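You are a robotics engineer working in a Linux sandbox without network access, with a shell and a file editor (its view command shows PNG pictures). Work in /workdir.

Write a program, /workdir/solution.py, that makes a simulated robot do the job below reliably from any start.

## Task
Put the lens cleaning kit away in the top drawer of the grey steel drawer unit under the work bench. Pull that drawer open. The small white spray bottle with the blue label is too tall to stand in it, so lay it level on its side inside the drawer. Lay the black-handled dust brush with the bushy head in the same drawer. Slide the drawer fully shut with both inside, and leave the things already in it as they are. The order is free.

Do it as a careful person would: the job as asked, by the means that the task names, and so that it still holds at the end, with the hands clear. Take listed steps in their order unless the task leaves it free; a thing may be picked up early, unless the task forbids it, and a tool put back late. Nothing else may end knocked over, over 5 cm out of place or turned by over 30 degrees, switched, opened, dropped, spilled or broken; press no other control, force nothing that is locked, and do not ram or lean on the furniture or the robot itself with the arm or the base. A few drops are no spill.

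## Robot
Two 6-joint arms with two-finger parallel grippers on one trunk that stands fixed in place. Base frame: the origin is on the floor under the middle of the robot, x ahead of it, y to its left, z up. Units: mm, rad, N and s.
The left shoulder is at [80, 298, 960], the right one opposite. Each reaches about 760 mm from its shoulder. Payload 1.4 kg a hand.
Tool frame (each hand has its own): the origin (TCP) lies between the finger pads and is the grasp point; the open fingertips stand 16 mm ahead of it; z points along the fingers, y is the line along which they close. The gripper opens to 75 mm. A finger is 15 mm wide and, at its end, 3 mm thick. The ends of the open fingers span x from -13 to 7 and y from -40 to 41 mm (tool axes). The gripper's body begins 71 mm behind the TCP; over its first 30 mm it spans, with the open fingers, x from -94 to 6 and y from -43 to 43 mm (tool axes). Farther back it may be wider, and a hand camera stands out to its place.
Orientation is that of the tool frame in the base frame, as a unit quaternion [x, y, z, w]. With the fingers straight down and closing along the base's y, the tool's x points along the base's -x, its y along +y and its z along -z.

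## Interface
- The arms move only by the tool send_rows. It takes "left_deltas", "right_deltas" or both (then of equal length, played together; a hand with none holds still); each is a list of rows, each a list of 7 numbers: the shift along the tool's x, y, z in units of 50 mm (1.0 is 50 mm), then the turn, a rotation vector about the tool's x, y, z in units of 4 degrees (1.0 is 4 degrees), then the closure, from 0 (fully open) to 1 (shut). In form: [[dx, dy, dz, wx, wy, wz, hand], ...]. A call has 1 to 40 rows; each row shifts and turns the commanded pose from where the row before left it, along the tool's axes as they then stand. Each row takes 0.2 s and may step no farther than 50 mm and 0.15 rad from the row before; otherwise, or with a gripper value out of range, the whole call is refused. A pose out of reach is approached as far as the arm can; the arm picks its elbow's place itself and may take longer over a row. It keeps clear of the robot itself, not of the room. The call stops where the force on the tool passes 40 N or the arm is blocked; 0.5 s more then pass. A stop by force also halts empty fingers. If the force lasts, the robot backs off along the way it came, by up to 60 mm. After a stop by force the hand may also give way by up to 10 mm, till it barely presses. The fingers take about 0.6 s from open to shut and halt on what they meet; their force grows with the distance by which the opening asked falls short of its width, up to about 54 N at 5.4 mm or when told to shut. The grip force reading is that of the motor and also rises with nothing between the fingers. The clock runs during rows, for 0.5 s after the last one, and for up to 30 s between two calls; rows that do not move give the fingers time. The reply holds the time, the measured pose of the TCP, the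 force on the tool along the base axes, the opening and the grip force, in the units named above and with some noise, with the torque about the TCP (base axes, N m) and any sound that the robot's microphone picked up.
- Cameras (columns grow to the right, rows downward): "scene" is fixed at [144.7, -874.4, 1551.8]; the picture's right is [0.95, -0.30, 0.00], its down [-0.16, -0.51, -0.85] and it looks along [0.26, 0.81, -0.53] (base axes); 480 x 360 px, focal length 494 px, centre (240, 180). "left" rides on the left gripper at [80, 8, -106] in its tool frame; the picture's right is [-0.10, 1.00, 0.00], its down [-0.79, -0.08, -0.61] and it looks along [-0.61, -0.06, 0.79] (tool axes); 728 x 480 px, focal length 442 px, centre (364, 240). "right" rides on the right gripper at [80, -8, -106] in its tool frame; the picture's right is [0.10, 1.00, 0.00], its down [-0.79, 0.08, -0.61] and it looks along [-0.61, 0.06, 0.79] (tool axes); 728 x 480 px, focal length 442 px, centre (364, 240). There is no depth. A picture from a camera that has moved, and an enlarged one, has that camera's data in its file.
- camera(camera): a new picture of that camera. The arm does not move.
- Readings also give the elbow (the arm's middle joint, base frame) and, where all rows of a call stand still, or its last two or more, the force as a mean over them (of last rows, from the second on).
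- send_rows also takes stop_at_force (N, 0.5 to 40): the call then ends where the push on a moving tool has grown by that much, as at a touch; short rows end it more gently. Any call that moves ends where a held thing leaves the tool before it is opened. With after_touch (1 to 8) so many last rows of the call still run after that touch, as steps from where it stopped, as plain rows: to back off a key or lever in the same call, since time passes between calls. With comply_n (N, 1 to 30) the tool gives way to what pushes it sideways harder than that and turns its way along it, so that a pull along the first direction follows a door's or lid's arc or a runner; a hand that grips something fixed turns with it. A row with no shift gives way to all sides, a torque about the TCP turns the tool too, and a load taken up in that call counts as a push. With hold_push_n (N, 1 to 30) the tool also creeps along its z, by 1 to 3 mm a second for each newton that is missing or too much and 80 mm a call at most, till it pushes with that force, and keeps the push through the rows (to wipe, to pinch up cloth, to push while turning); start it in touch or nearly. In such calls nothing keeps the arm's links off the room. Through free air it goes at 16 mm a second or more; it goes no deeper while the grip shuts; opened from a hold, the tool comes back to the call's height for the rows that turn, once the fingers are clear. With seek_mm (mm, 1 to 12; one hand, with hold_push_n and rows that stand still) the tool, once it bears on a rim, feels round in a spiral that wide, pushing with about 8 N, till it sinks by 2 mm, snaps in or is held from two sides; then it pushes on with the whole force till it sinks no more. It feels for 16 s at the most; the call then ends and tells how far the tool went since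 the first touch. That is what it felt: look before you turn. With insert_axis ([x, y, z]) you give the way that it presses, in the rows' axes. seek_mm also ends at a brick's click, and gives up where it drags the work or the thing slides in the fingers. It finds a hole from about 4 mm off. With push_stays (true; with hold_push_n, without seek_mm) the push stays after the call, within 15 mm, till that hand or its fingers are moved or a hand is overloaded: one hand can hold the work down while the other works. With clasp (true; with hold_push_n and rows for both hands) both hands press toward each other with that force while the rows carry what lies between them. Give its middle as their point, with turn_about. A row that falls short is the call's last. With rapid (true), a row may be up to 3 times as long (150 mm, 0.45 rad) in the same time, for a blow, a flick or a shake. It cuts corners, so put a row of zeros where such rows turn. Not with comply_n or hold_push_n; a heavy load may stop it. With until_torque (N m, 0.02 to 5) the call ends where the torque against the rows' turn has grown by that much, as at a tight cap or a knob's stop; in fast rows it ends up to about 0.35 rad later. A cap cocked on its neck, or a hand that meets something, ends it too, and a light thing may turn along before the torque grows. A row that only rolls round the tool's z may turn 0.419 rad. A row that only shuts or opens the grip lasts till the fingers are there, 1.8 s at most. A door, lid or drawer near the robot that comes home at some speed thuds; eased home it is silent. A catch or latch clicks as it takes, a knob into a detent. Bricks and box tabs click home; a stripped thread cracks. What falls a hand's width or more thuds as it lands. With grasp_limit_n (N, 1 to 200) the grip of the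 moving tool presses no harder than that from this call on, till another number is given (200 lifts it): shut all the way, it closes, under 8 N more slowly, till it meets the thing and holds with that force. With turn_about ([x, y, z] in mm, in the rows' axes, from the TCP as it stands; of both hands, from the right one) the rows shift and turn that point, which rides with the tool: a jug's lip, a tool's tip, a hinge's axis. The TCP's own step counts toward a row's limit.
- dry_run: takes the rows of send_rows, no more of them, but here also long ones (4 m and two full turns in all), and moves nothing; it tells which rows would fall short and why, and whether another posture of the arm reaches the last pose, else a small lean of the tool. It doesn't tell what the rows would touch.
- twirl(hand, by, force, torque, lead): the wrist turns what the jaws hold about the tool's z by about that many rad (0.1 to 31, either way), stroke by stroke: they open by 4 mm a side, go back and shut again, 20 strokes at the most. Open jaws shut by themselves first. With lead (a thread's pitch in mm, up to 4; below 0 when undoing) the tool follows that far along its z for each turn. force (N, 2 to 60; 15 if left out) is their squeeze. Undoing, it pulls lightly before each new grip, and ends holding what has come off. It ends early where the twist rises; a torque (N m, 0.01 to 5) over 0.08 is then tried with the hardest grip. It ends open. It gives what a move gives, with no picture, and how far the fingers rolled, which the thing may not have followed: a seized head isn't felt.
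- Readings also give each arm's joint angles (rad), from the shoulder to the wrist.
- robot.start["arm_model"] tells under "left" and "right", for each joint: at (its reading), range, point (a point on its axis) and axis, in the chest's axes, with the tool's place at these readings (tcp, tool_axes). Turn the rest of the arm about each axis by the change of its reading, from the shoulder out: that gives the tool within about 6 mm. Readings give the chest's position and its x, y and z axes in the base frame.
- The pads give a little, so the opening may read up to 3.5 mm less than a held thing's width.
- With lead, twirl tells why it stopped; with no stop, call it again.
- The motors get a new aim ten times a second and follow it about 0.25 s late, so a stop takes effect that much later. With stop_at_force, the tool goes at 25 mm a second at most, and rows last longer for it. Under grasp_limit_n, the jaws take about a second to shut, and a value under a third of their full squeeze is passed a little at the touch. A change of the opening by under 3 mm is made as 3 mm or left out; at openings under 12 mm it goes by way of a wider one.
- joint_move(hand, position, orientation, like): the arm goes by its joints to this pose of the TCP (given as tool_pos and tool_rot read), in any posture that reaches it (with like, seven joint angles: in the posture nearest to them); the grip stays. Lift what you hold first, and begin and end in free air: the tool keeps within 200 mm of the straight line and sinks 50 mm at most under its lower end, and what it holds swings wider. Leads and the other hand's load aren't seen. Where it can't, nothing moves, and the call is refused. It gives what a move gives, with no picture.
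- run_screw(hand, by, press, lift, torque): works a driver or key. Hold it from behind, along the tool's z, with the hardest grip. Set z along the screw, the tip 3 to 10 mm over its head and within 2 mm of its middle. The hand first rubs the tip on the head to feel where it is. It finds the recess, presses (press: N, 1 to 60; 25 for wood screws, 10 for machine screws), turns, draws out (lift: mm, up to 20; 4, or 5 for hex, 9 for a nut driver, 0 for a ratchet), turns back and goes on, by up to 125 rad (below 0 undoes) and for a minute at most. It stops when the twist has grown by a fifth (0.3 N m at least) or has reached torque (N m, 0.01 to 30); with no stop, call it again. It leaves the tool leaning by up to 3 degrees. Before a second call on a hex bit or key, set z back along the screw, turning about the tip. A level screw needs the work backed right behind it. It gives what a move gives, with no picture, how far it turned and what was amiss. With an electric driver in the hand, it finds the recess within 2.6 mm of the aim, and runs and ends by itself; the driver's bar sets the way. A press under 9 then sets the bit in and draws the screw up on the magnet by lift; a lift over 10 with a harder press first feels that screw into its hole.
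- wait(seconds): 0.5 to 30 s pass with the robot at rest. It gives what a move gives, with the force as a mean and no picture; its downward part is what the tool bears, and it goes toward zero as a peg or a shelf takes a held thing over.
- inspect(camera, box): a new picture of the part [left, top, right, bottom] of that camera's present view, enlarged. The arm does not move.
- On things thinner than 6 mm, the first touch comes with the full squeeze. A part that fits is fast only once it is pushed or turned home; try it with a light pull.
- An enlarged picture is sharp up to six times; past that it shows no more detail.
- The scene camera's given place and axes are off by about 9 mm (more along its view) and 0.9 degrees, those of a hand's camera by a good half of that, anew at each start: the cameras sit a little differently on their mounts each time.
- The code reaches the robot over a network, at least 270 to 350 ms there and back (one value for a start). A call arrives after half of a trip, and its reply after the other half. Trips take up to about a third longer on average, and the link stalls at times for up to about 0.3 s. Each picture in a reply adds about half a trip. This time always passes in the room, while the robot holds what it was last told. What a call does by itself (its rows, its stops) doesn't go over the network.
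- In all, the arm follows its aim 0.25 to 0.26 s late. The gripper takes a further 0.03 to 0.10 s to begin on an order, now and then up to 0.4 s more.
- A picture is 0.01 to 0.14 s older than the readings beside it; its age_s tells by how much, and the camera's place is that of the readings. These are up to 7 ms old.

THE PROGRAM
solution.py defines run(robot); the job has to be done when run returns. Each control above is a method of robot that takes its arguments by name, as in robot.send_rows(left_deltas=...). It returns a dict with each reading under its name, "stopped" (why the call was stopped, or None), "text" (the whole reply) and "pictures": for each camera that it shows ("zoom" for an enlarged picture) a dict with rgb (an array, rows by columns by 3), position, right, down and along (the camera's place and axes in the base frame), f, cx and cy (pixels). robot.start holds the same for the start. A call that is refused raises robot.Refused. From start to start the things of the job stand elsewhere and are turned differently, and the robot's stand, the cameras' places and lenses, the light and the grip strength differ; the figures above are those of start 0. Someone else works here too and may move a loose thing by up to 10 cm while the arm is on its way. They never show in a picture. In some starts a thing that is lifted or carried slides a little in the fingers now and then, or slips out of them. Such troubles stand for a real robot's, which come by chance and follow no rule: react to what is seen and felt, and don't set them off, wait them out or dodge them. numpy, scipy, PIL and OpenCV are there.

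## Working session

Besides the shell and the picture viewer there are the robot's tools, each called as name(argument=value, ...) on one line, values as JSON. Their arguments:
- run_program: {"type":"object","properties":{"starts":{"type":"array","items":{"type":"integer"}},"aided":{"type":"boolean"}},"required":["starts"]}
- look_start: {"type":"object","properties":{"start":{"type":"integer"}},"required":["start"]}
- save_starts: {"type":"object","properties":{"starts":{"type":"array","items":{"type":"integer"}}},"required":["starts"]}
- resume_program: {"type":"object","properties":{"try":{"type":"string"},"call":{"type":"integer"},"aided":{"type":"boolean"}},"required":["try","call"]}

Start 0 reads:
time_s: 0.0
left_tool_pos: [276.8, 279.3, 979.0]
left_tool_rot: [0.0, 1.0, -0.003, -0.003]
left_wrist_force: [0.3, 0.1, -1.0]
left_wrist_torque: [-0.02, 0.02, -0.02]
left_grip_width: 75.0
left_gripper_force: 0.0
left_joint angles: [0.077, -0.037, 0.0, 1.866, 1.316, 1.566, 0.075]
left_elbow: [69.7, 299.0, 1224.1]
right_tool_pos: [271.6, -8.2, 979.3]
right_tool_rot: [-0.001, 1.0, 0.007, -0.001]
right_wrist_force: [-0.9, 0.4, -0.7]
right_wrist_torque: [0.0, 0.0, 0.04]
right_grip_width: 75.0
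right_gripper_force: 0.0
right_joint angles: [0.848, 0.449, 0.0, 1.276, 1.407, 1.56, 0.845]
right_elbow: [149.0, -198.9, 1198.0]
chest position: [0.0, 0.1, 959.9]
chest axes: [[1.0, 0.0001, 0.0], [-0.0001, 1.0, 0.0], [0.0, 0.0, 1.0]]
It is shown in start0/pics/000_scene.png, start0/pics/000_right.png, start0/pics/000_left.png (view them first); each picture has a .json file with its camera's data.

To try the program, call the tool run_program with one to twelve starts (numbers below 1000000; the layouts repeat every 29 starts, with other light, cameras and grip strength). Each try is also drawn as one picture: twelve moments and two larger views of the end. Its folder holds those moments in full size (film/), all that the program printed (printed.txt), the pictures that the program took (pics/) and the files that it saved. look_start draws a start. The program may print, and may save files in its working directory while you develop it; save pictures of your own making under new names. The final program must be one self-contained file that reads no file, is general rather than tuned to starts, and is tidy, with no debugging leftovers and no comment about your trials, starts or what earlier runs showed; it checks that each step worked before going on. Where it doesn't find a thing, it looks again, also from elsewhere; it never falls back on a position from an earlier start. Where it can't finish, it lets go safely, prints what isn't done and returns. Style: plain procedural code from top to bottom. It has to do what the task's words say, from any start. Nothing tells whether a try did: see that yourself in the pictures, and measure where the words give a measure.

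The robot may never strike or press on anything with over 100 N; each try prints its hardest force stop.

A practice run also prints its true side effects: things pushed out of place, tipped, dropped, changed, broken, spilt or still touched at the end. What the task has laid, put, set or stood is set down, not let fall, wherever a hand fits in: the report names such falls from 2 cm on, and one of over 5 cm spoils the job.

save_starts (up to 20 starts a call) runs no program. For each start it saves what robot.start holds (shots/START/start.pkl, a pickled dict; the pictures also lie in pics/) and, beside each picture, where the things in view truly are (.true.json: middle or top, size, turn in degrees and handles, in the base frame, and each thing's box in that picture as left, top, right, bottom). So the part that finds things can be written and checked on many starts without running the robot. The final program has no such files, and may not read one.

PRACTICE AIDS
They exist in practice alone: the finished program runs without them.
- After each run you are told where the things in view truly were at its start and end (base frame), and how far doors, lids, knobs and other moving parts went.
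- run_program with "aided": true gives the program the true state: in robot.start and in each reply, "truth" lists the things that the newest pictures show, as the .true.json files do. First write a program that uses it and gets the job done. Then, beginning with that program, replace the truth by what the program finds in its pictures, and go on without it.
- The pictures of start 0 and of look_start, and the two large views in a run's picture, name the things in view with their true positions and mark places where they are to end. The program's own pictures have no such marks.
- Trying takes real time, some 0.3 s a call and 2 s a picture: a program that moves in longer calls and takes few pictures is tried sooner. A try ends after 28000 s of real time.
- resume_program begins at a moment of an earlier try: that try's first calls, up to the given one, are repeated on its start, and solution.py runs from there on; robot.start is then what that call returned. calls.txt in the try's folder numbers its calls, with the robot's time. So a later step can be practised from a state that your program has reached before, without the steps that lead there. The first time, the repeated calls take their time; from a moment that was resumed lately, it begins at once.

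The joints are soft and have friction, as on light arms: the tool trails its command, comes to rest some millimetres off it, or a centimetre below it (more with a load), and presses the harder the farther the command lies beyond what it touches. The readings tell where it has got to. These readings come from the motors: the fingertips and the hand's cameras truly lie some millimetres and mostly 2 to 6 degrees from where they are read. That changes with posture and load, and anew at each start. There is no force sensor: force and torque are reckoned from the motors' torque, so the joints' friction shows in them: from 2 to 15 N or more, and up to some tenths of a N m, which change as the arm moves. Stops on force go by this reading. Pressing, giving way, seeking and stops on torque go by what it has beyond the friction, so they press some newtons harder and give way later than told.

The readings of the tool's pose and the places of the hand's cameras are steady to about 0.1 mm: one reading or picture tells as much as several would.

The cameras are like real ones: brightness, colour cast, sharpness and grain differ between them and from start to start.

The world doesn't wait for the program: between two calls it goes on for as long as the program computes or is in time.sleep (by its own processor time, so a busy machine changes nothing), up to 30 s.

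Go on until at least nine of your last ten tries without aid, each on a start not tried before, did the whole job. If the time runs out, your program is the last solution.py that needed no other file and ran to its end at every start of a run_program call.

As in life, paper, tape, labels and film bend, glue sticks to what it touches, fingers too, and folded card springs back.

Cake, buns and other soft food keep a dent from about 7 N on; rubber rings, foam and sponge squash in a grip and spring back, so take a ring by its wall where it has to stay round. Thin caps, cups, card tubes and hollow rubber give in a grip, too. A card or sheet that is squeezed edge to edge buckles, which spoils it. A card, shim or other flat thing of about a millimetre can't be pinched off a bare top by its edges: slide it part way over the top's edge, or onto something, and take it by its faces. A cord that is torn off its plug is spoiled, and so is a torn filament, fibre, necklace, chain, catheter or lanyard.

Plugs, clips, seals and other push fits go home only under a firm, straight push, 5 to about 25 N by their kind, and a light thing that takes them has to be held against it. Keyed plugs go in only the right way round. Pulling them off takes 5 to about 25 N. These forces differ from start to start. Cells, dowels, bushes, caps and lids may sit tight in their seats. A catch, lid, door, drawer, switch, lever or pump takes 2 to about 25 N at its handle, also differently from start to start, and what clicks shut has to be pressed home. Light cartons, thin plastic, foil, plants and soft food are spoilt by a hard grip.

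```bash
cd /workdir; ls -laR . | head -50; for f in start0/pics/*.json; do echo $f; cat $f; echo; done; nproc; free -g; python3 -V; pip list 2>/dev/null
```

```text
.:
total 16
drwxr-xr-x  4 agent agent 4096 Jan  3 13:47 .
drwxr-xr-x 22 root  root  4096 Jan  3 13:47 ..
drwxr-xr-x  2 agent agent 4096 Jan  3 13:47 pics
drwxr-xr-x  3 agent agent 4096 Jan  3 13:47 start0

./pics:
total 8
drwxr-xr-x 2 agent agent 4096 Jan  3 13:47 .
drwxr-xr-x 4 agent agent 4096 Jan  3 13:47 ..

./start0:
total 12
drwxr-xr-x 3 agent agent 4096 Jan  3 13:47 .
drwxr-xr-x 4 agent agent 4096 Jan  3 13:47 ..
drwxr-xr-x 2 agent agent 4096 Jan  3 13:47 pics

./start0/pics:
total 1196
drwxr-xr-x 2 agent agent   4096 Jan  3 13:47 .
drwxr-xr-x 3 agent agent   4096 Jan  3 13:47 ..
-rw-r--r-- 1 agent agent    198 Jan  1  1970 000_left.json
-rw-r--r-- 1 agent agent 484062 Jan  1  1970 000_left.png
-rw-r--r-- 1 agent agent    196 Jan  1  1970 000_right.json
-rw-r--r-- 1 agent agent 454938 Jan  1  1970 000_right.png
-rw-r--r-- 1 agent agent    197 Jan  1  1970 000_scene.json
-rw-r--r-- 1 agent agent 254354 Jan  1  1970 000_scene.png
start0/pics/000_left.json
{"position": [198.0, 287.2, 1085.6], "right": [0.0977, 0.9952, -0.0063], "down": [0.7901, -0.0737, 0.6085], "along": [0.6051, -0.0644, -0.7935], "f": 441.5, "cx": 364.0, "cy": 240.0, "age_s": 0.025}
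start0/pics/000_right.json
{"position": [191.3, -16.4, 1086.1], "right": [-0.0993, 0.9949, 0.0124], "down": [0.7879, 0.0711, 0.6117], "along": [0.6076, 0.0706, -0.7911], "f": 441.5, "cx": 364.0, "cy": 240.0, "age_s": 0.026}
start0/pics/000_scene.json
{"position": [144.7, -874.4, 1551.8], "right": [0.9528, -0.3035, 0.0], "down": [-0.1613, -0.5063, -0.8471], "along": [0.2571, 0.8071, -0.5314], "f": 494.5, "cx": 240.0, "cy": 180.0, "age_s": 0.052}
2
               total        used        free      shared  buff/cache   available
Mem:               3           0           3           0           0           3
Swap:              0           0           0
Python 3.13.15
```

View /workdir/start0/pics/000_scene.png

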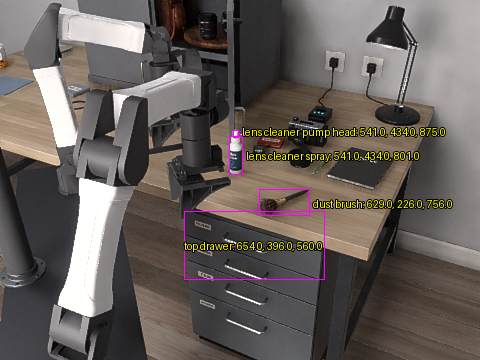

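View /workdir/start0/pics/000_right.png

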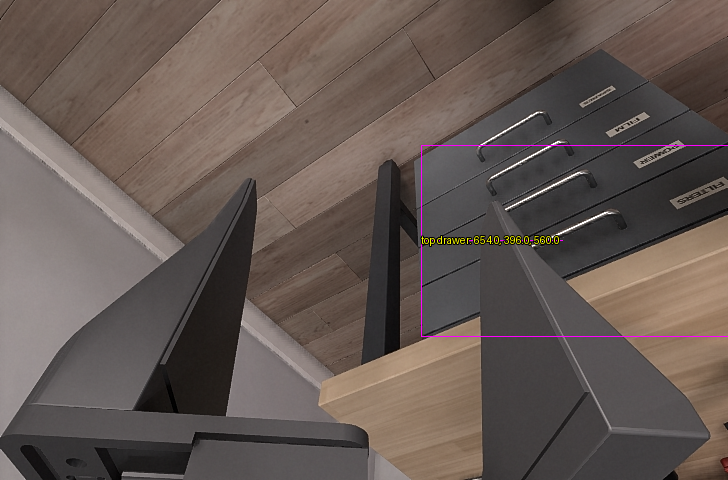

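View /workdir/start0/pics/000_left.png

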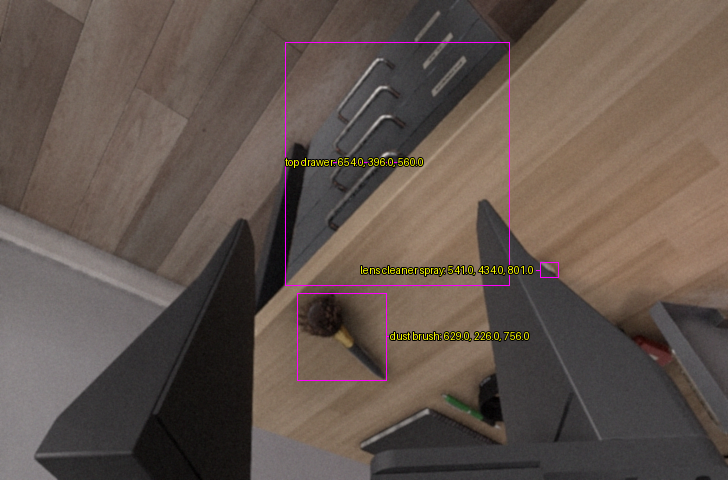

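save_starts(starts=[0,1,2,3,4,5,6,7,8,9,10,11,12,13,14])

```text
shots/0: start.pkl, pics/000_scene.true.json, pics/000_right.true.json, pics/000_left.true.json
shots/1: start.pkl, pics/000_scene.true.json, pics/000_right.true.json, pics/000_left.true.json
shots/2: start.pkl, pics/000_scene.true.json, pics/000_right.true.json, pics/000_left.true.json
shots/3: start.pkl, pics/000_scene.true.json, pics/000_right.true.json, pics/000_left.true.json
shots/4: start.pkl, pics/000_scene.true.json, pics/000_right.true.json, pics/000_left.true.json
shots/5: start.pkl, pics/000_scene.true.json, pics/000_right.true.json, pics/000_left.true.json
shots/6: start.pkl, pics/000_scene.true.json, pics/000_right.true.json, pics/000_left.true.json
shots/7: start.pkl, pics/000_scene.true.json, pics/000_right.true.json, pics/000_left.true.json
shots/8: start.pkl, pics/000_scene.true.json, pics/000_right.true.json, pics/000_left.true.json
shots/9: start.pkl, pics/000_scene.true.json, pics/000_right.true.json, pics/000_left.true.json
shots/10: start.pkl, pics/000_scene.true.json, pics/000_right.true.json, pics/000_left.true.json
shots/11: start.pkl, pics/000_scene.true.json, pics/000_right.true.json, pics/000_left.true.json
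shots/12: start.pkl, pics/000_scene.true.json, pics/000_right.true.json, pics/000_left.true.json
shots/13: start.pkl, pics/000_scene.true.json, pics/000_right.true.json, pics/000_left.true.json
shots/14: start.pkl, pics/000_scene.true.json, pics/000_right.true.json, pics/000_left.true.json
```

look_start(start=1)

```text
time_s: 0.0
left_tool_pos: [295.3, 156.8, 989.5]
left_tool_rot: [0.001, 1.0, 0.004, 0.001]
left_wrist_force: [0.3, 0.8, -0.8]
left_wrist_torque: [0.0, -0.01, 0.0]
left_grip_width: 75.1
left_gripper_force: 0.0
left_joint angles: [0.478, 0.162, 0.0, 1.611, 1.37, 1.578, 0.476]
left_elbow: [114.9, 270.8, 1221.0]
right_tool_pos: [316.7, -106.3, 941.2]
right_tool_rot: [-0.002, 1.0, -0.002, 0.003]
right_wrist_force: [-0.4, 0.0, 0.0]
right_wrist_torque: [0.02, 0.02, -0.03]
right_grip_width: 75.1
right_gripper_force: 0.1
right_joint angles: [0.576, 0.333, 0.0, 1.587, 1.218, 1.576, 0.572]
right_elbow: [149.1, -241.9, 1209.1]
chest position: [-0.1, -0.0, 960.0]
chest axes: [[1.0, 0.0003, 0.0], [-0.0003, 1.0, 0.0], [0.0, 0.0, 1.0]]
pictures: runs/002_start1/pics/000_scene.png, runs/002_start1/pics/000_right.png, runs/002_start1/pics/000_left.png
```

```bash
cd /workdir; ls -R shots/0; cat shots/0/pics/*.true.json; python3 -c "
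import pickle
s=pickle.load(open('shots/0/start.pkl','rb'))
def show(d,ind=0):
    for k,v in d.items():
        if isinstance(v,dict):
            print(' '*ind,k); show(v,ind+2)
        elif hasattr(v,'shape'): print(' '*ind,k,v.shape,v.dtype, v if v.size<10 else '')
        else: print(' '*ind,k,repr(v)[:3000])
show(s)
"; python3 -c "
import numpy,scipy,cv2,PIL;print(numpy.__version__,scipy.__version__,cv2.__version__,PIL.__version__)
import matplotlib"
```

```text
shots/0:
pics
start.pkl

shots/0/pics:
000_left.json
000_left.png
000_left.true.json
000_right.json
000_right.png
000_right.true.json
000_scene.json
000_scene.png
000_scene.true.json
{"time_s": 0.0, "things": [{"name": "top drawer", "centre": [654.0, 396.0, 560.0], "handles": [[503.0, 246.0, 595.0]], "moves": "slides", "axis": [-0.71, -0.71, 0.0], "now": 0.0, "shut_open": [0.0, 380.0], "box": [285, 42, 509, 285]}, {"name": "lens cleaner spray", "centre": [541.0, 434.0, 801.0], "size": [40.0, 40.0, 122.0], "yaw": -60.0, "tilt": 0, "foot_top_z": [740.0, 862.0], "box": [540, 262, 558, 277]}, {"name": "dust brush", "centre": [629.0, 226.0, 756.0], "size": [173.0, 31.0, 31.0], "yaw": -159.0, "tilt": 0, "foot_top_z": [740.0, 771.0], "box": [297, 293, 386, 380]}, {"name": "lens cleaner pump head", "centre": [541.0, 434.0, 875.0], "handles": [[541.0, 434.0, 883.0]], "moves": "slides", "axis": [0.0, 0.0, -1.0], "now": -0.0, "shut_open": [0.0, 5.0]}]}{"time_s": 0.0, "things": [{"name": "top drawer", "centre": [654.0, 396.0, 560.0], "handles": [[503.0, 246.0, 595.0]], "moves": "slides", "axis": [-0.71, -0.71, 0.0], "now": 0.0, "shut_open": [0.0, 380.0], "box": [421, 145, 728, 336]}, {"name": "lens cleaner spray", "centre": [541.0, 434.0, 801.0], "size": [40.0, 40.0, 122.0], "yaw": -60.0, "tilt": 0, "foot_top_z": [740.0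, 862.0]}, {"name": "dust brush", "centre": [629.0, 226.0, 756.0], "size": [173.0, 31.0, 31.0], "yaw": -159.0, "tilt": 0, "foot_top_z": [740.0, 771.0]}, {"name": "lens cleaner pump head", "centre": [541.0, 434.0, 875.0], "handles": [[541.0, 434.0, 883.0]], "moves": "slides", "axis": [0.0, 0.0, -1.0], "now": -0.0, "shut_open": [0.0, 5.0]}]}{"time_s": 0.0, "things": [{"name": "top drawer", "centre": [654.0, 396.0, 560.0], "handles": [[503.0, 246.0, 595.0]], "moves": "slides", "axis": [-0.71, -0.71, 0.0], "now": 0.0, "shut_open": [0.0, 380.0], "box": [184, 211, 324, 279]}, {"name": "lens cleaner spray", "centre": [541.0, 434.0, 801.0], "size": [40.0, 40.0, 122.0], "yaw": -60.0, "tilt": 0, "foot_top_z": [740.0, 862.0], "box": [229, 136, 242, 174]}, {"name": "dust brush", "centre": [629.0, 226.0, 756.0], "size": [173.0, 31.0, 31.0], "yaw": -159.0, "tilt": 0, "foot_top_z": [740.0, 771.0], "box": [259, 189, 309, 215]}, {"name": "lens cleaner pump head", "centre": [541.0, 434.0, 875.0], "handles": [[541.0, 434.0, 883.0]], "moves": "slides", "axis": [0.0, 0.0, -1.0], "now": -0.0, "shut_open": [0.0, 5.0], "box": [233, 130, 238, 137]}]} stopped None
 text 'time_s: 0.0\nleft_tool_pos: [276.8, 279.3, 979.0]\nleft_tool_rot: [0.0, 1.0, -0.003, -0.003]\nleft_wrist_force: [0.3, 0.1, -1.0]\nleft_wrist_torque: [-0.02, 0.02, -0.02]\nleft_grip_width: 75.0\nleft_gripper_force: 0.0\nleft_joint angles: [0.077, -0.037, 0.0, 1.866, 1.316, 1.566, 0.075]\nleft_elbow: [69.7, 299.0, 1224.1]\nright_tool_pos: [271.6, -8.2, 979.3]\nright_tool_rot: [-0.001, 1.0, 0.007, -0.001]\nright_wrist_force: [-0.9, 0.4, -0.7]\nright_wrist_torque: [0.0, 0.0, 0.04]\nright_grip_width: 75.0\nright_gripper_force: 0.0\nright_joint angles: [0.848, 0.449, 0.0, 1.276, 1.407, 1.56, 0.845]\nright_elbow: [149.0, -198.9, 1198.0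]\nchest position: [0.0, 0.1, 959.9]\nchest axes: [[1.0, 0.0001, 0.0], [-0.0001, 1.0, 0.0], [0.0, 0.0, 1.0]]'
 time_s 0.0
 left_tool_pos [276.8, 279.3, 979.0]
 left_tool_rot [0.0, 1.0, -0.003, -0.003]
 left_wrist_force [0.3, 0.1, -1.0]
 left_wrist_torque [-0.02, 0.02, -0.02]
 left_grip_width 75.0
 left_gripper_force 0.0
 left_joint angles [0.077, -0.037, 0.0, 1.866, 1.316, 1.566, 0.075]
 left_elbow [69.7, 299.0, 1224.1]
 right_tool_pos [271.6, -8.2, 979.3]
 right_tool_rot [-0.001, 1.0, 0.007, -0.001]
 right_wrist_force [-0.9, 0.4, -0.7]
 right_wrist_torque [0.0, 0.0, 0.04]
 right_grip_width 75.0
 right_gripper_force 0.0
 right_joint angles [0.848, 0.449, 0.0, 1.276, 1.407, 1.56, 0.845]
 right_elbow [149.0, -198.9, 1198.0]
 chest position [0.0, 0.1, 959.9]
 chest axes [[1.0, 0.0001, 0.0], [-0.0001, 1.0, 0.0], [0.0, 0.0, 1.0]]
 pictures
   scene
     position (3,) float64 [ 144.7 -874.4 1551.8]
     right (3,) float64 [ 0.9528 -0.3035  0.    ]
     down (3,) float64 [-0.1613 -0.5063 -0.8471]
     along (3,) float64 [ 0.2571  0.8071 -0.5314]
     f 494.5
     cx 240.0
     cy 180.0
     age_s 0.052
     rgb (360, 480, 3) uint8 
   right
     position (3,) float64 [ 191.3  -16.4 1086.1]
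     right (3,) float64 [-0.0993  0.9949  0.0124]
     down (3,) float64 [0.7879 0.0711 0.6117]
     along (3,) float64 [ 0.6076  0.0706 -0.7911]
     f 441.5
     cx 364.0
     cy 240.0
     age_s 0.026
     rgb (480, 728, 3) uint8 
   left
     position (3,) float64 [ 198.   287.2 1085.6]
     right (3,) float64 [ 0.0977  0.9952 -0.0063]
     down (3,) float64 [ 0.7901 -0.0737  0.6085]
     along (3,) float64 [ 0.6051 -0.0644 -0.7935]
     f 441.5
     cx 364.0
     cy 240.0
     age_s 0.025
     rgb (480, 728, 3) uint8 
 arm_model
   left
     at [0.0761, -0.03578, 0.0, 1.86576, 1.31598, 1.56539, 0.07592]
     range [[-2.58309, 3.01942], [-1.53589, 2.05949], [0.0, 0.0], [0.03491, 3.05433], [-1.53589, 1.53589], [0.03491, 3.10669], [-2.05949, 2.05949]]
     point [[60.0, 300.0, -40.9], [79.9, 298.5, 0.0], [79.9, 298.5, 0.0], [70.5, 299.2, 263.8], [322.0, 280.0, 259.0], [361.1, 277.1, 184.9], [321.5, 279.9, 149.7]]
     axis [[0.0, 0.0, -1.0], [0.076, 0.9971, 0.0], [0.0, 0.0, 0.0], [0.076, 0.9971, 0.0], [0.076, 0.9971, 0.0], [0.9971, -0.076, -0.0043], [0.0047, 0.0051, 1.0]]
     slides [False, False, False, False, False, False, False]
     tcp [276.9, 279.2, 18.9]
     tool_axes [[-1.0, 0.0002, 0.0047], [0.0002, 1.0, -0.0051], [-0.0047, -0.0051, -1.0]]
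   right
     at [0.84736, 0.44855, 0.0, 1.27653, 1.40743, 1.56085, 0.84544]
     range [[-2.58309, 3.01942], [-1.53589, 2.05949], [0.0, 0.0], [0.03491, 3.05433], [-1.53589, 1.53589], [0.03491, 3.10669], [-2.05949, 2.05949]]
     point [[60.0, -300.0, -40.9], [73.2, -285.0, 0.0], [73.2, -285.0, 0.0], [149.0, -199.2, 237.9], [315.3, -10.8, 259.6], [342.0, 19.3, 185.9], [315.8, -9.9, 150.3]]
     axis [[0.0, 0.0, 1.0], [-0.7496, 0.6619, 0.0], [0.0, 0.0, 0.0], [-0.7496, 0.6619, 0.0], [-0.7496, 0.6619, 0.0], [-0.6619, -0.7495, -0.0091], [-0.0014, 0.0134, -0.9999]]
     slides [False, False, False, False, False, False, False]
     tcp [271.6, -8.2, 19.3]
     tool_axes [[-1.0, -0.002, 0.0014], [-0.002, 0.9999, 0.0134], [-0.0014, 0.0134, -0.9999]]
2.3.5 1.16.1 4.12.0 12.3.0Traceback (most recent call last):
  File "<string>", line 3, in <module>
    import matplotlib
ModuleNotFoundError: No module named 'matplotlib'
```

save_starts(starts=[15,16,17,18,19,20,21,22,23,24,25,26,27,28])

```text
shots/15: start.pkl, pics/000_scene.true.json, pics/000_right.true.json, pics/000_left.true.json
shots/16: start.pkl, pics/000_scene.true.json, pics/000_right.true.json, pics/000_left.true.json
shots/17: start.pkl, pics/000_scene.true.json, pics/000_right.true.json, pics/000_left.true.json
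shots/18: start.pkl, pics/000_scene.true.json, pics/000_right.true.json, pics/000_left.true.json
shots/19: start.pkl, pics/000_scene.true.json, pics/000_right.true.json, pics/000_left.true.json
shots/20: start.pkl, pics/000_scene.true.json, pics/000_right.true.json, pics/000_left.true.json
shots/21: start.pkl, pics/000_scene.true.json, pics/000_right.true.json, pics/000_left.true.json
shots/22: start.pkl, pics/000_scene.true.json, pics/000_right.true.json, pics/000_left.true.json
shots/23: start.pkl, pics/000_scene.true.json, pics/000_right.true.json, pics/000_left.true.json
shots/24: start.pkl, pics/000_scene.true.json, pics/000_right.true.json, pics/000_left.true.json
shots/25: start.pkl, pics/000_scene.true.json, pics/000_right.true.json, pics/000_left.true.json
shots/26: start.pkl, pics/000_scene.true.json, pics/000_right.true.json, pics/000_left.true.json
shots/27: start.pkl, pics/000_scene.true.json, pics/000_right.true.json, pics/000_left.true.json
shots/28: start.pkl, pics/000_scene.true.json, pics/000_right.true.json, pics/000_left.true.json
```

```bash
cd /workdir; mkdir -p dev; cat > dev/summ.py <<'E'
import json,pickle,numpy as np,cv2
ims=[]
for s in range(29):
    st=pickle.load(open(f'shots/{s}/start.pkl','rb'))
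    th={}
    for c in ('scene','left','right'):
        for t in json.load(open(f'shots/{s}/pics/000_{c}.true.json'))['things']: th.setdefault(t['name'],t)
    d=th['top drawer'];b=th['lens cleaner spray'];r=th['dust brush']
    ax=np.array(d['axis']);h=np.array(d['handles'][0]);lat=np.array([-ax[1],ax[0],0])
    loc=lambda p:np.round([(np.array(p)-h)@-ax,(np.array(p)-h)@-lat]).tolist()
    print(s,'h',h,'in',round(np.degrees(np.arctan2(-ax[1],-ax[0]))),'c',loc(d['centre']),d['centre'][2],d['shut_open'],'| b',b['centre'],loc(b['centre']),b['size'],'| r',r['centre'],loc(r['centre']),r['yaw'],r['size'], [k for k in th if k not in('top drawer','lens cleaner spray','dust brush','lens cleaner pump head')])
    print('      ',st['left_tool_pos'],st['right_tool_pos'],st['pictures']['scene']['position'],st['pictures']['scene']['f'],st['chest position'])
    im=st['pictures']['scene']['rgb'].copy();cv2.putText(im,str(s),(5,25),0,0.9,(255,255,0),2);ims.append(im)
ims.append(ims[0]*0)
for k in range(0,30,12):
    sub=ims[k:k+12]
    while len(sub)<12: sub.append(ims[0]*0)
    cv2.imwrite(f'dev/scenes{k//12}.png',np.vstack([np.hstack(sub[i:i+4]) for i in range(0,12,4)])[...,::-1])
E
python3 dev/summ.py
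```

```text
0 h [503. 246. 595.] in 45 c [214.0, -1.0] 560.0 [0.0, 380.0] | b [541.0, 434.0, 801.0] [160.0, 106.0] [40.0, 40.0, 122.0] | r [629.0, 226.0, 756.0] [75.0, -104.0] -159.0 [173.0, 31.0, 31.0] []
       [276.8, 279.3, 979.0] [271.6, -8.2, 979.3] [ 144.7 -874.4 1551.8] 494.5 [0.0, 0.1, 959.9]
1 h [547.  29. 595.] in -6 c [213.0, 0.0] 560.0 [0.0, 380.0] | b [689.0, 18.0, 801.0] [143.0, 3.0] [40.0, 40.0, 122.0] | r [644.0, -147.0, 756.0] [115.0, -166.0] 103.0 [173.0, 31.0, 31.0] []
       [295.3, 156.8, 989.5] [316.7, -106.3, 941.2] [-144.1  814.3 1687.3] 494.5 [-0.1, -0.0, 960.0]
2 h [542.  59. 595.] in 42 c [212.0, -1.0] 560.0 [0.0, 380.0] | b [554.0, 122.0, 801.0] [51.0, 39.0] [40.0, 40.0, 122.0] | r [693.0, 95.0, 756.0] [136.0, -75.0] 62.0 [173.0, 31.0, 31.0] ['camera battery']
       [350.8, 182.5, 941.4] [317.6, -102.3, 941.7] [ 444.  -660.9 1508.7] 494.5 [0.0, 0.0, 960.1]
3 h [570. -95. 595.] in -46 c [212.0, -1.0] 560.0 [0.0, 380.0] | b [675.0, -53.0, 801.0] [42.0, 105.0] [40.0, 40.0, 122.0] | r [594.0, -184.0, 756.0] [81.0, -44.0] -110.0 [173.0, 31.0, 31.0] []
       [266.2, 65.9, 989.9] [249.4, -478.1, 991.0] [ 215.6  230.6 2075.4] 494.5 [-0.0, -0.1, 960.2]
4 h [542.  -4. 595.] in 2 c [212.0, -0.0] 560.0 [0.0, 380.0] | b [713.0, 180.0, 801.0] [178.0, 177.0] [40.0, 40.0, 122.0] | r [643.0, -138.0, 756.0] [96.0, -138.0] -8.0 [173.0, 31.0, 31.0] []
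       [306.8, 133.0, 1007.7] [304.8, -134.9, 970.5] [ 637.  -112.1 1802.5] 494.5 [0.1, -0.1, 959.9]
5 h [555.  24. 595.] in 5 c [214.0, -1.0] 560.0 [0.0, 380.0] | b [550.0, 83.0, 801.0] [0.0, 59.0] [40.0, 40.0, 122.0] | r [730.0, -103.0, 756.0] [164.0, -143.0] -81.0 [173.0, 31.0, 31.0] []
       [393.7, 207.6, 942.4] [351.5, -176.0, 941.4] [ -82.9 -765.3 1072. ] 494.5 [0.0, 0.1, 960.1]
6 h [575.  66. 595.] in -1 c [212.0, 0.0] 560.0 [0.0, 380.0] | b [702.0, 145.0, 801.0] [126.0, 80.0] [40.0, 40.0, 122.0] | r [679.0, -168.0, 756.0] [106.0, -233.0] -11.0 [173.0, 31.0, 31.0] []
       [303.5, 136.9, 994.2] [322.0, -90.8, 941.8] [  -9.9  655.3 1384. ] 494.5 [-0.1, 0.0, 959.8]
7 h [508.  67. 595.] in 43 c [212.0, -0.0] 560.0 [0.0, 380.0] | b [572.0, 259.0, 801.0] [177.0, 97.0] [40.0, 40.0, 122.0] | r [655.0, 93.0, 756.0] [125.0, -81.0] 142.0 [173.0, 31.0, 31.0] ['right cupboard door', 'camera battery']
       [323.4, 225.3, 1016.7] [369.0, -138.8, 941.8] [ 213.7 -158.1 1755.9] 464.7 [-0.0, 0.0, 959.9]
8 h [497. 137. 595.] in 44 c [212.0, -0.0] 560.0 [0.0, 380.0] | b [611.0, 254.0, 801.0] [163.0, 6.0] [40.0, 40.0, 122.0] | r [702.0, -6.0, 756.0] [49.0, -244.0] -53.0 [173.0, 31.0, 31.0] ['camera battery', 'cupboard wing latch', 'right cupboard door', 'small lens hood', 'red card case lid']
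       [357.6, 266.2, 941.1] [258.9, -81.7, 984.0] [ 137.9   41.4 1707.4] 436.1 [-0.1, -0.2, 959.9]
9 h [512.  31. 595.] in 45 c [212.0, 1.0] 560.0 [0.0, 380.0] | b [557.0, 17.0, 801.0] [22.0, -42.0] [40.0, 40.0, 122.0] | r [614.0, 128.0, 756.0] [140.0, -5.0] 172.0 [173.0, 31.0, 31.0] ['reportage lens front cap', 'right cupboard door', 'wide-angle lens front cap', 'camera battery']
       [334.3, 513.5, 942.3] [346.1, -187.4, 941.6] [ 393.7 -720.1 1449.2] 494.5 [-0.0, -0.0, 960.0]
10 h [493.  12. 595.] in 48 c [212.0, 1.0] 560.0 [0.0, 380.0] | b [426.0, 196.0, 801.0] [91.0, 173.0] [40.0, 40.0, 122.0] | r [562.0, 66.0, 756.0] [86.0, -15.0] 35.0 [173.0, 31.0, 31.0] ['ultra-wide lens front cap', 'ultra-wide lens focus ring', 'ultra-wide lens', 'reportage lens front cap', 'wide-angle lens front cap', 'reportage lens focus ring', 'right cupboard door', 'reportage lens', 'wide-angle lens focus ring', 'wide-angle lens', 'rear lens cap']
       [260.8, 468.1, 983.4] [254.1, -96.3, 1011.4] [ 293.1 -763.1 1418.5] 457.0 [0.1, -0.0, 960.2]
11 h [579.  74. 595.] in 2 c [212.0, 1.0] 560.0 [0.0, 380.0] | b [721.0, 224.0, 801.0] [148.0, 144.0] [40.0, 40.0, 122.0] | r [694.0, 33.0, 756.0] [113.0, -46.0] -178.0 [173.0, 31.0, 31.0] []
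       [342.4, 198.2, 941.6] [325.1, -69.7, 941.7] [-1.3000e+00  4.2800e+01  2.0549e+03] 494.5 [-0.1, 0.1, 960.1]
12 h [527.  -7. 595.] in -41 c [213.0, -1.0] 560.0 [0.0, 380.0] | b [694.0, 138.0, 801.0] [33.0, 219.0] [40.0, 40.0, 122.0] | r [480.0, -233.0, 756.0] [111.0, -202.0] 54.0 [173.0, 31.0, 31.0] ['gear log book', 'pen']
       [331.3, 216.6, 984.0] [345.1, -499.7, 942.0] [ 417.5  654.4 1415.8] 494.5 [0.2, -0.0, 959.9]
13 h [522. -74. 595.] in -52 c [213.0, -0.0] 560.0 [0.0, 380.0] | b [611.0, -8.0, 801.0] [3.0, 111.0] [40.0, 40.0, 122.0] | r [606.0, -198.0, 756.0] [150.0, -11.0] 23.0 [173.0, 31.0, 31.0] ['gear log book', 'pen', 'small lens hood']
       [315.3, 105.3, 975.0] [326.3, -526.8, 942.0] [ 207.4  689.1 1790.2] 494.5 [0.1, -0.1, 959.9]
14 h [488.  53. 595.] in 42 c [214.0, -1.0] 560.0 [0.0, 380.0] | b [495.0, 203.0, 801.0] [106.0, 108.0] [40.0, 40.0, 122.0] | r [581.0, 82.0, 756.0] [89.0, -41.0] -66.0 [173.0, 31.0, 31.0] ['ultra-wide lens front cap', 'ultra-wide lens focus ring', 'ultra-wide lens', 'ultra-wide lens aperture ring', 'rear lens cap', 'wide-angle lens front cap', 'reportage lens front cap', 'wide-angle lens focus ring', 'wide-angle lens', 'right cupboard door', 'reportage lens focus ring', 'reportage lens']
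       [252.5, 475.2, 971.9] [254.2, -92.6, 1011.8] [ 561.9 -773.5 1322.3] 494.5 [-0.1, 0.1, 960.0]
15 h [ 551. -127.  595.] in -44 c [212.0, -1.0] 560.0 [0.0, 380.0] | b [749.0, -98.0, 801.0] [123.0, 157.0] [40.0, 40.0, 122.0] | r [533.0, -191.0, 756.0] [31.0, -58.0] -153.0 [173.0, 31.0, 31.0] []
       [267.8, 47.9, 942.1] [239.1, -488.1, 1005.9] [ 228.8  496.7 1435. ] 449.7 [0.0, 0.0, 959.9]
16 h [387. 423. 595.] in 88 c [213.0, -1.0] 560.0 [0.0, 380.0] | b [279.0, 579.0, 801.0] [153.0, 113.0] [40.0, 40.0, 122.0] | r [471.0, 484.0, 756.0] [64.0, -82.0] 85.0 [173.0, 31.0, 31.0] ['camera battery', 'small lens hood']
       [315.7, 386.1, 988.6] [271.4, 30.0, 941.7] [ 992.7 -101.5 1398.9] 494.5 [-0.0, -0.0, 960.0]
17 h [534. -16. 595.] in -3 c [212.0, -1.0] 560.0 [0.0, 380.0] | b [581.0, 70.0, 801.0] [42.0, 89.0] [40.0, 40.0, 122.0] | r [634.0, -287.0, 756.0] [116.0, -265.0] 132.0 [173.0, 31.0, 31.0] []
       [315.9, 111.1, 962.1] [339.5, -200.7, 941.5] [ 680.1 -284.2 1755.3] 379.6 [0.1, 0.1, 959.9]
18 h [ 586. -120.  595.] in -52 c [212.0, 1.0] 560.0 [0.0, 380.0] | b [735.0, -113.0, 801.0] [87.0, 121.0] [40.0, 40.0, 122.0] | r [636.0, -239.0, 756.0] [124.0, -35.0] -140.0 [173.0, 31.0, 31.0] []
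       [266.8, 54.3, 991.2] [241.7, -486.8, 1023.8] [ 113.4  521.9 1337.4] 401.9 [0.2, 0.0, 960.0]
19 h [557. 134. 595.] in 43 c [213.0, -1.0] 560.0 [0.0, 380.0] | b [579.0, 182.0, 801.0] [49.0, 20.0] [40.0, 40.0, 122.0] | r [701.0, 22.0, 756.0] [28.0, -181.0] 99.0 [173.0, 31.0, 31.0] ['ultra-wide lens front cap', 'ultra-wide lens focus ring', 'ultra-wide lens', 'ultra-wide lens aperture ring', 'rear lens cap']
       [239.6, 483.8, 1025.3] [322.5, -88.6, 941.5] [  89.4  131.2 1781.1] 494.5 [0.0, 0.1, 959.9]
20 h [557.  35. 595.] in 52 c [213.0, 0.0] 560.0 [0.0, 380.0] | b [614.0, 196.0, 801.0] [163.0, 55.0] [40.0, 40.0, 122.0] | r [621.0, 53.0, 756.0] [54.0, -39.0] -115.0 [173.0, 31.0, 31.0] ['ultra-wide lens front cap', 'ultra-wide lens focus ring', 'ultra-wide lens', 'ultra-wide lens aperture ring', 'rear lens cap', 'reportage lens front cap', 'wide-angle lens focus ring', 'reportage lens focus ring', 'wide-angle lens', 'reportage lens', 'right cupboard door']
       [263.7, 465.6, 1006.7] [303.0, -139.2, 1006.9] [ 588.8 -749.1 1387.9] 475.9 [-0.1, 0.1, 960.1]
21 h [566.  60. 595.] in 49 c [212.0, -0.0] 560.0 [0.0, 380.0] | b [461.0, 223.0, 801.0] [53.0, 186.0] [40.0, 40.0, 122.0] | r [645.0, 86.0, 756.0] [72.0, -42.0] 118.0 [173.0, 31.0, 31.0] ['camera battery']
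       [339.6, 200.5, 963.8] [264.2, -65.9, 979.6] [ 503.9 -715.9 1437.2] 470.0 [0.2, 0.1, 960.2]
22 h [371. 534. 595.] in 131 c [212.0, 1.0] 560.0 [0.0, 380.0] | b [267.0, 510.0, 801.0] [51.0, 94.0] [40.0, 40.0, 122.0] | r [365.0, 621.0, 756.0] [69.0, -53.0] 1.0 [173.0, 31.0, 31.0] ['camera battery', 'small lens hood', 'red card case lid', 'red card case', 'camera lens cap', 'right cupboard door', 'pen', 'compact camera', 'camera battery door', 'gear log book']
       [185.0, 631.0, 943.0] [270.7, 24.8, 968.4] [ 705.6   53.3 1579.6] 473.7 [0.0, 0.1, 959.9]
23 h [ 559. -132.  595.] in -86 c [213.0, -1.0] 560.0 [0.0, 380.0] | b [669.0, -156.0, 801.0] [32.0, 108.0] [40.0, 40.0, 122.0] | r [411.0, -252.0, 756.0] [110.0, -156.0] 169.0 [173.0, 31.0, 31.0] ['pen', 'gear log book', 'small lens hood', 'camera lens cap', 'camera battery door', 'camera battery']
       [269.4, 51.9, 1003.4] [315.8, -232.8, 941.2] [ 712.3  446.7 1470.2] 494.5 [0.1, 0.1, 960.2]
24 h [499.  15. 595.] in 49 c [212.0, 1.0] 560.0 [0.0, 380.0] | b [454.0, 201.0, 801.0] [110.0, 157.0] [40.0, 40.0, 122.0] | r [619.0, 106.0, 756.0] [147.0, -30.0] -120.0 [173.0, 31.0, 31.0] ['camera battery', 'right cupboard door', 'red card case lid', 'red card case', 'small lens hood']
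       [338.9, 196.7, 940.4] [315.4, -107.0, 941.8] [ 454.  -796.5 1379. ] 494.5 [-0.1, -0.1, 959.8]
25 h [536.  19. 595.] in 1 c [212.0, -0.0] 560.0 [0.0, 380.0] | b [594.0, 128.0, 801.0] [60.0, 108.0] [40.0, 40.0, 122.0] | r [594.0, -79.0, 756.0] [56.0, -99.0] -127.0 [173.0, 31.0, 31.0] []
       [299.3, 149.4, 966.2] [356.2, -167.7, 941.6] [ 610.6 -166.5 1793.2] 494.5 [0.0, -0.1, 960.0]
26 h [516.  -5. 595.] in -2 c [213.0, -1.0] 560.0 [0.0, 380.0] | b [731.0, 143.0, 801.0] [211.0, 154.0] [40.0, 40.0, 122.0] | r [594.0, -64.0, 756.0] [80.0, -57.0] 126.0 [173.0, 31.0, 31.0] []
       [366.8, 220.2, 941.2] [320.2, -90.0, 942.1] [   8.3 -875.4  997.5] 494.5 [0.1, -0.0, 960.1]
27 h [ 432. -258.  595.] in -85 c [213.0, -1.0] 560.0 [0.0, 380.0] | b [638.0, -315.0, 801.0] [76.0, 201.0] [40.0, 40.0, 122.0] | r [384.0, -405.0, 756.0] [143.0, -61.0] -9.0 [173.0, 31.0, 31.0] ['small lens hood', 'pen', 'gear log book', 'camera battery', 'cupboard wing latch', 'camera lens cap']
       [273.6, -13.3, 964.9] [305.8, -334.8, 1009.3] [ 888.2  510.7 1777.7] 494.5 [-0.1, 0.1, 960.0]
28 h [564. -40. 595.] in -50 c [213.0, 0.0] 560.0 [0.0, 380.0] | b [753.0, -84.0, 801.0] [155.0, 117.0] [40.0, 40.0, 122.0] | r [470.0, -230.0, 756.0] [86.0, -194.0] -34.0 [173.0, 31.0, 31.0] []
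       [302.5, 144.7, 963.1] [292.9, -161.6, 1017.2] [ 586.2  787.3 1286.9] 489.5 [0.1, 0.0, 959.9]
```

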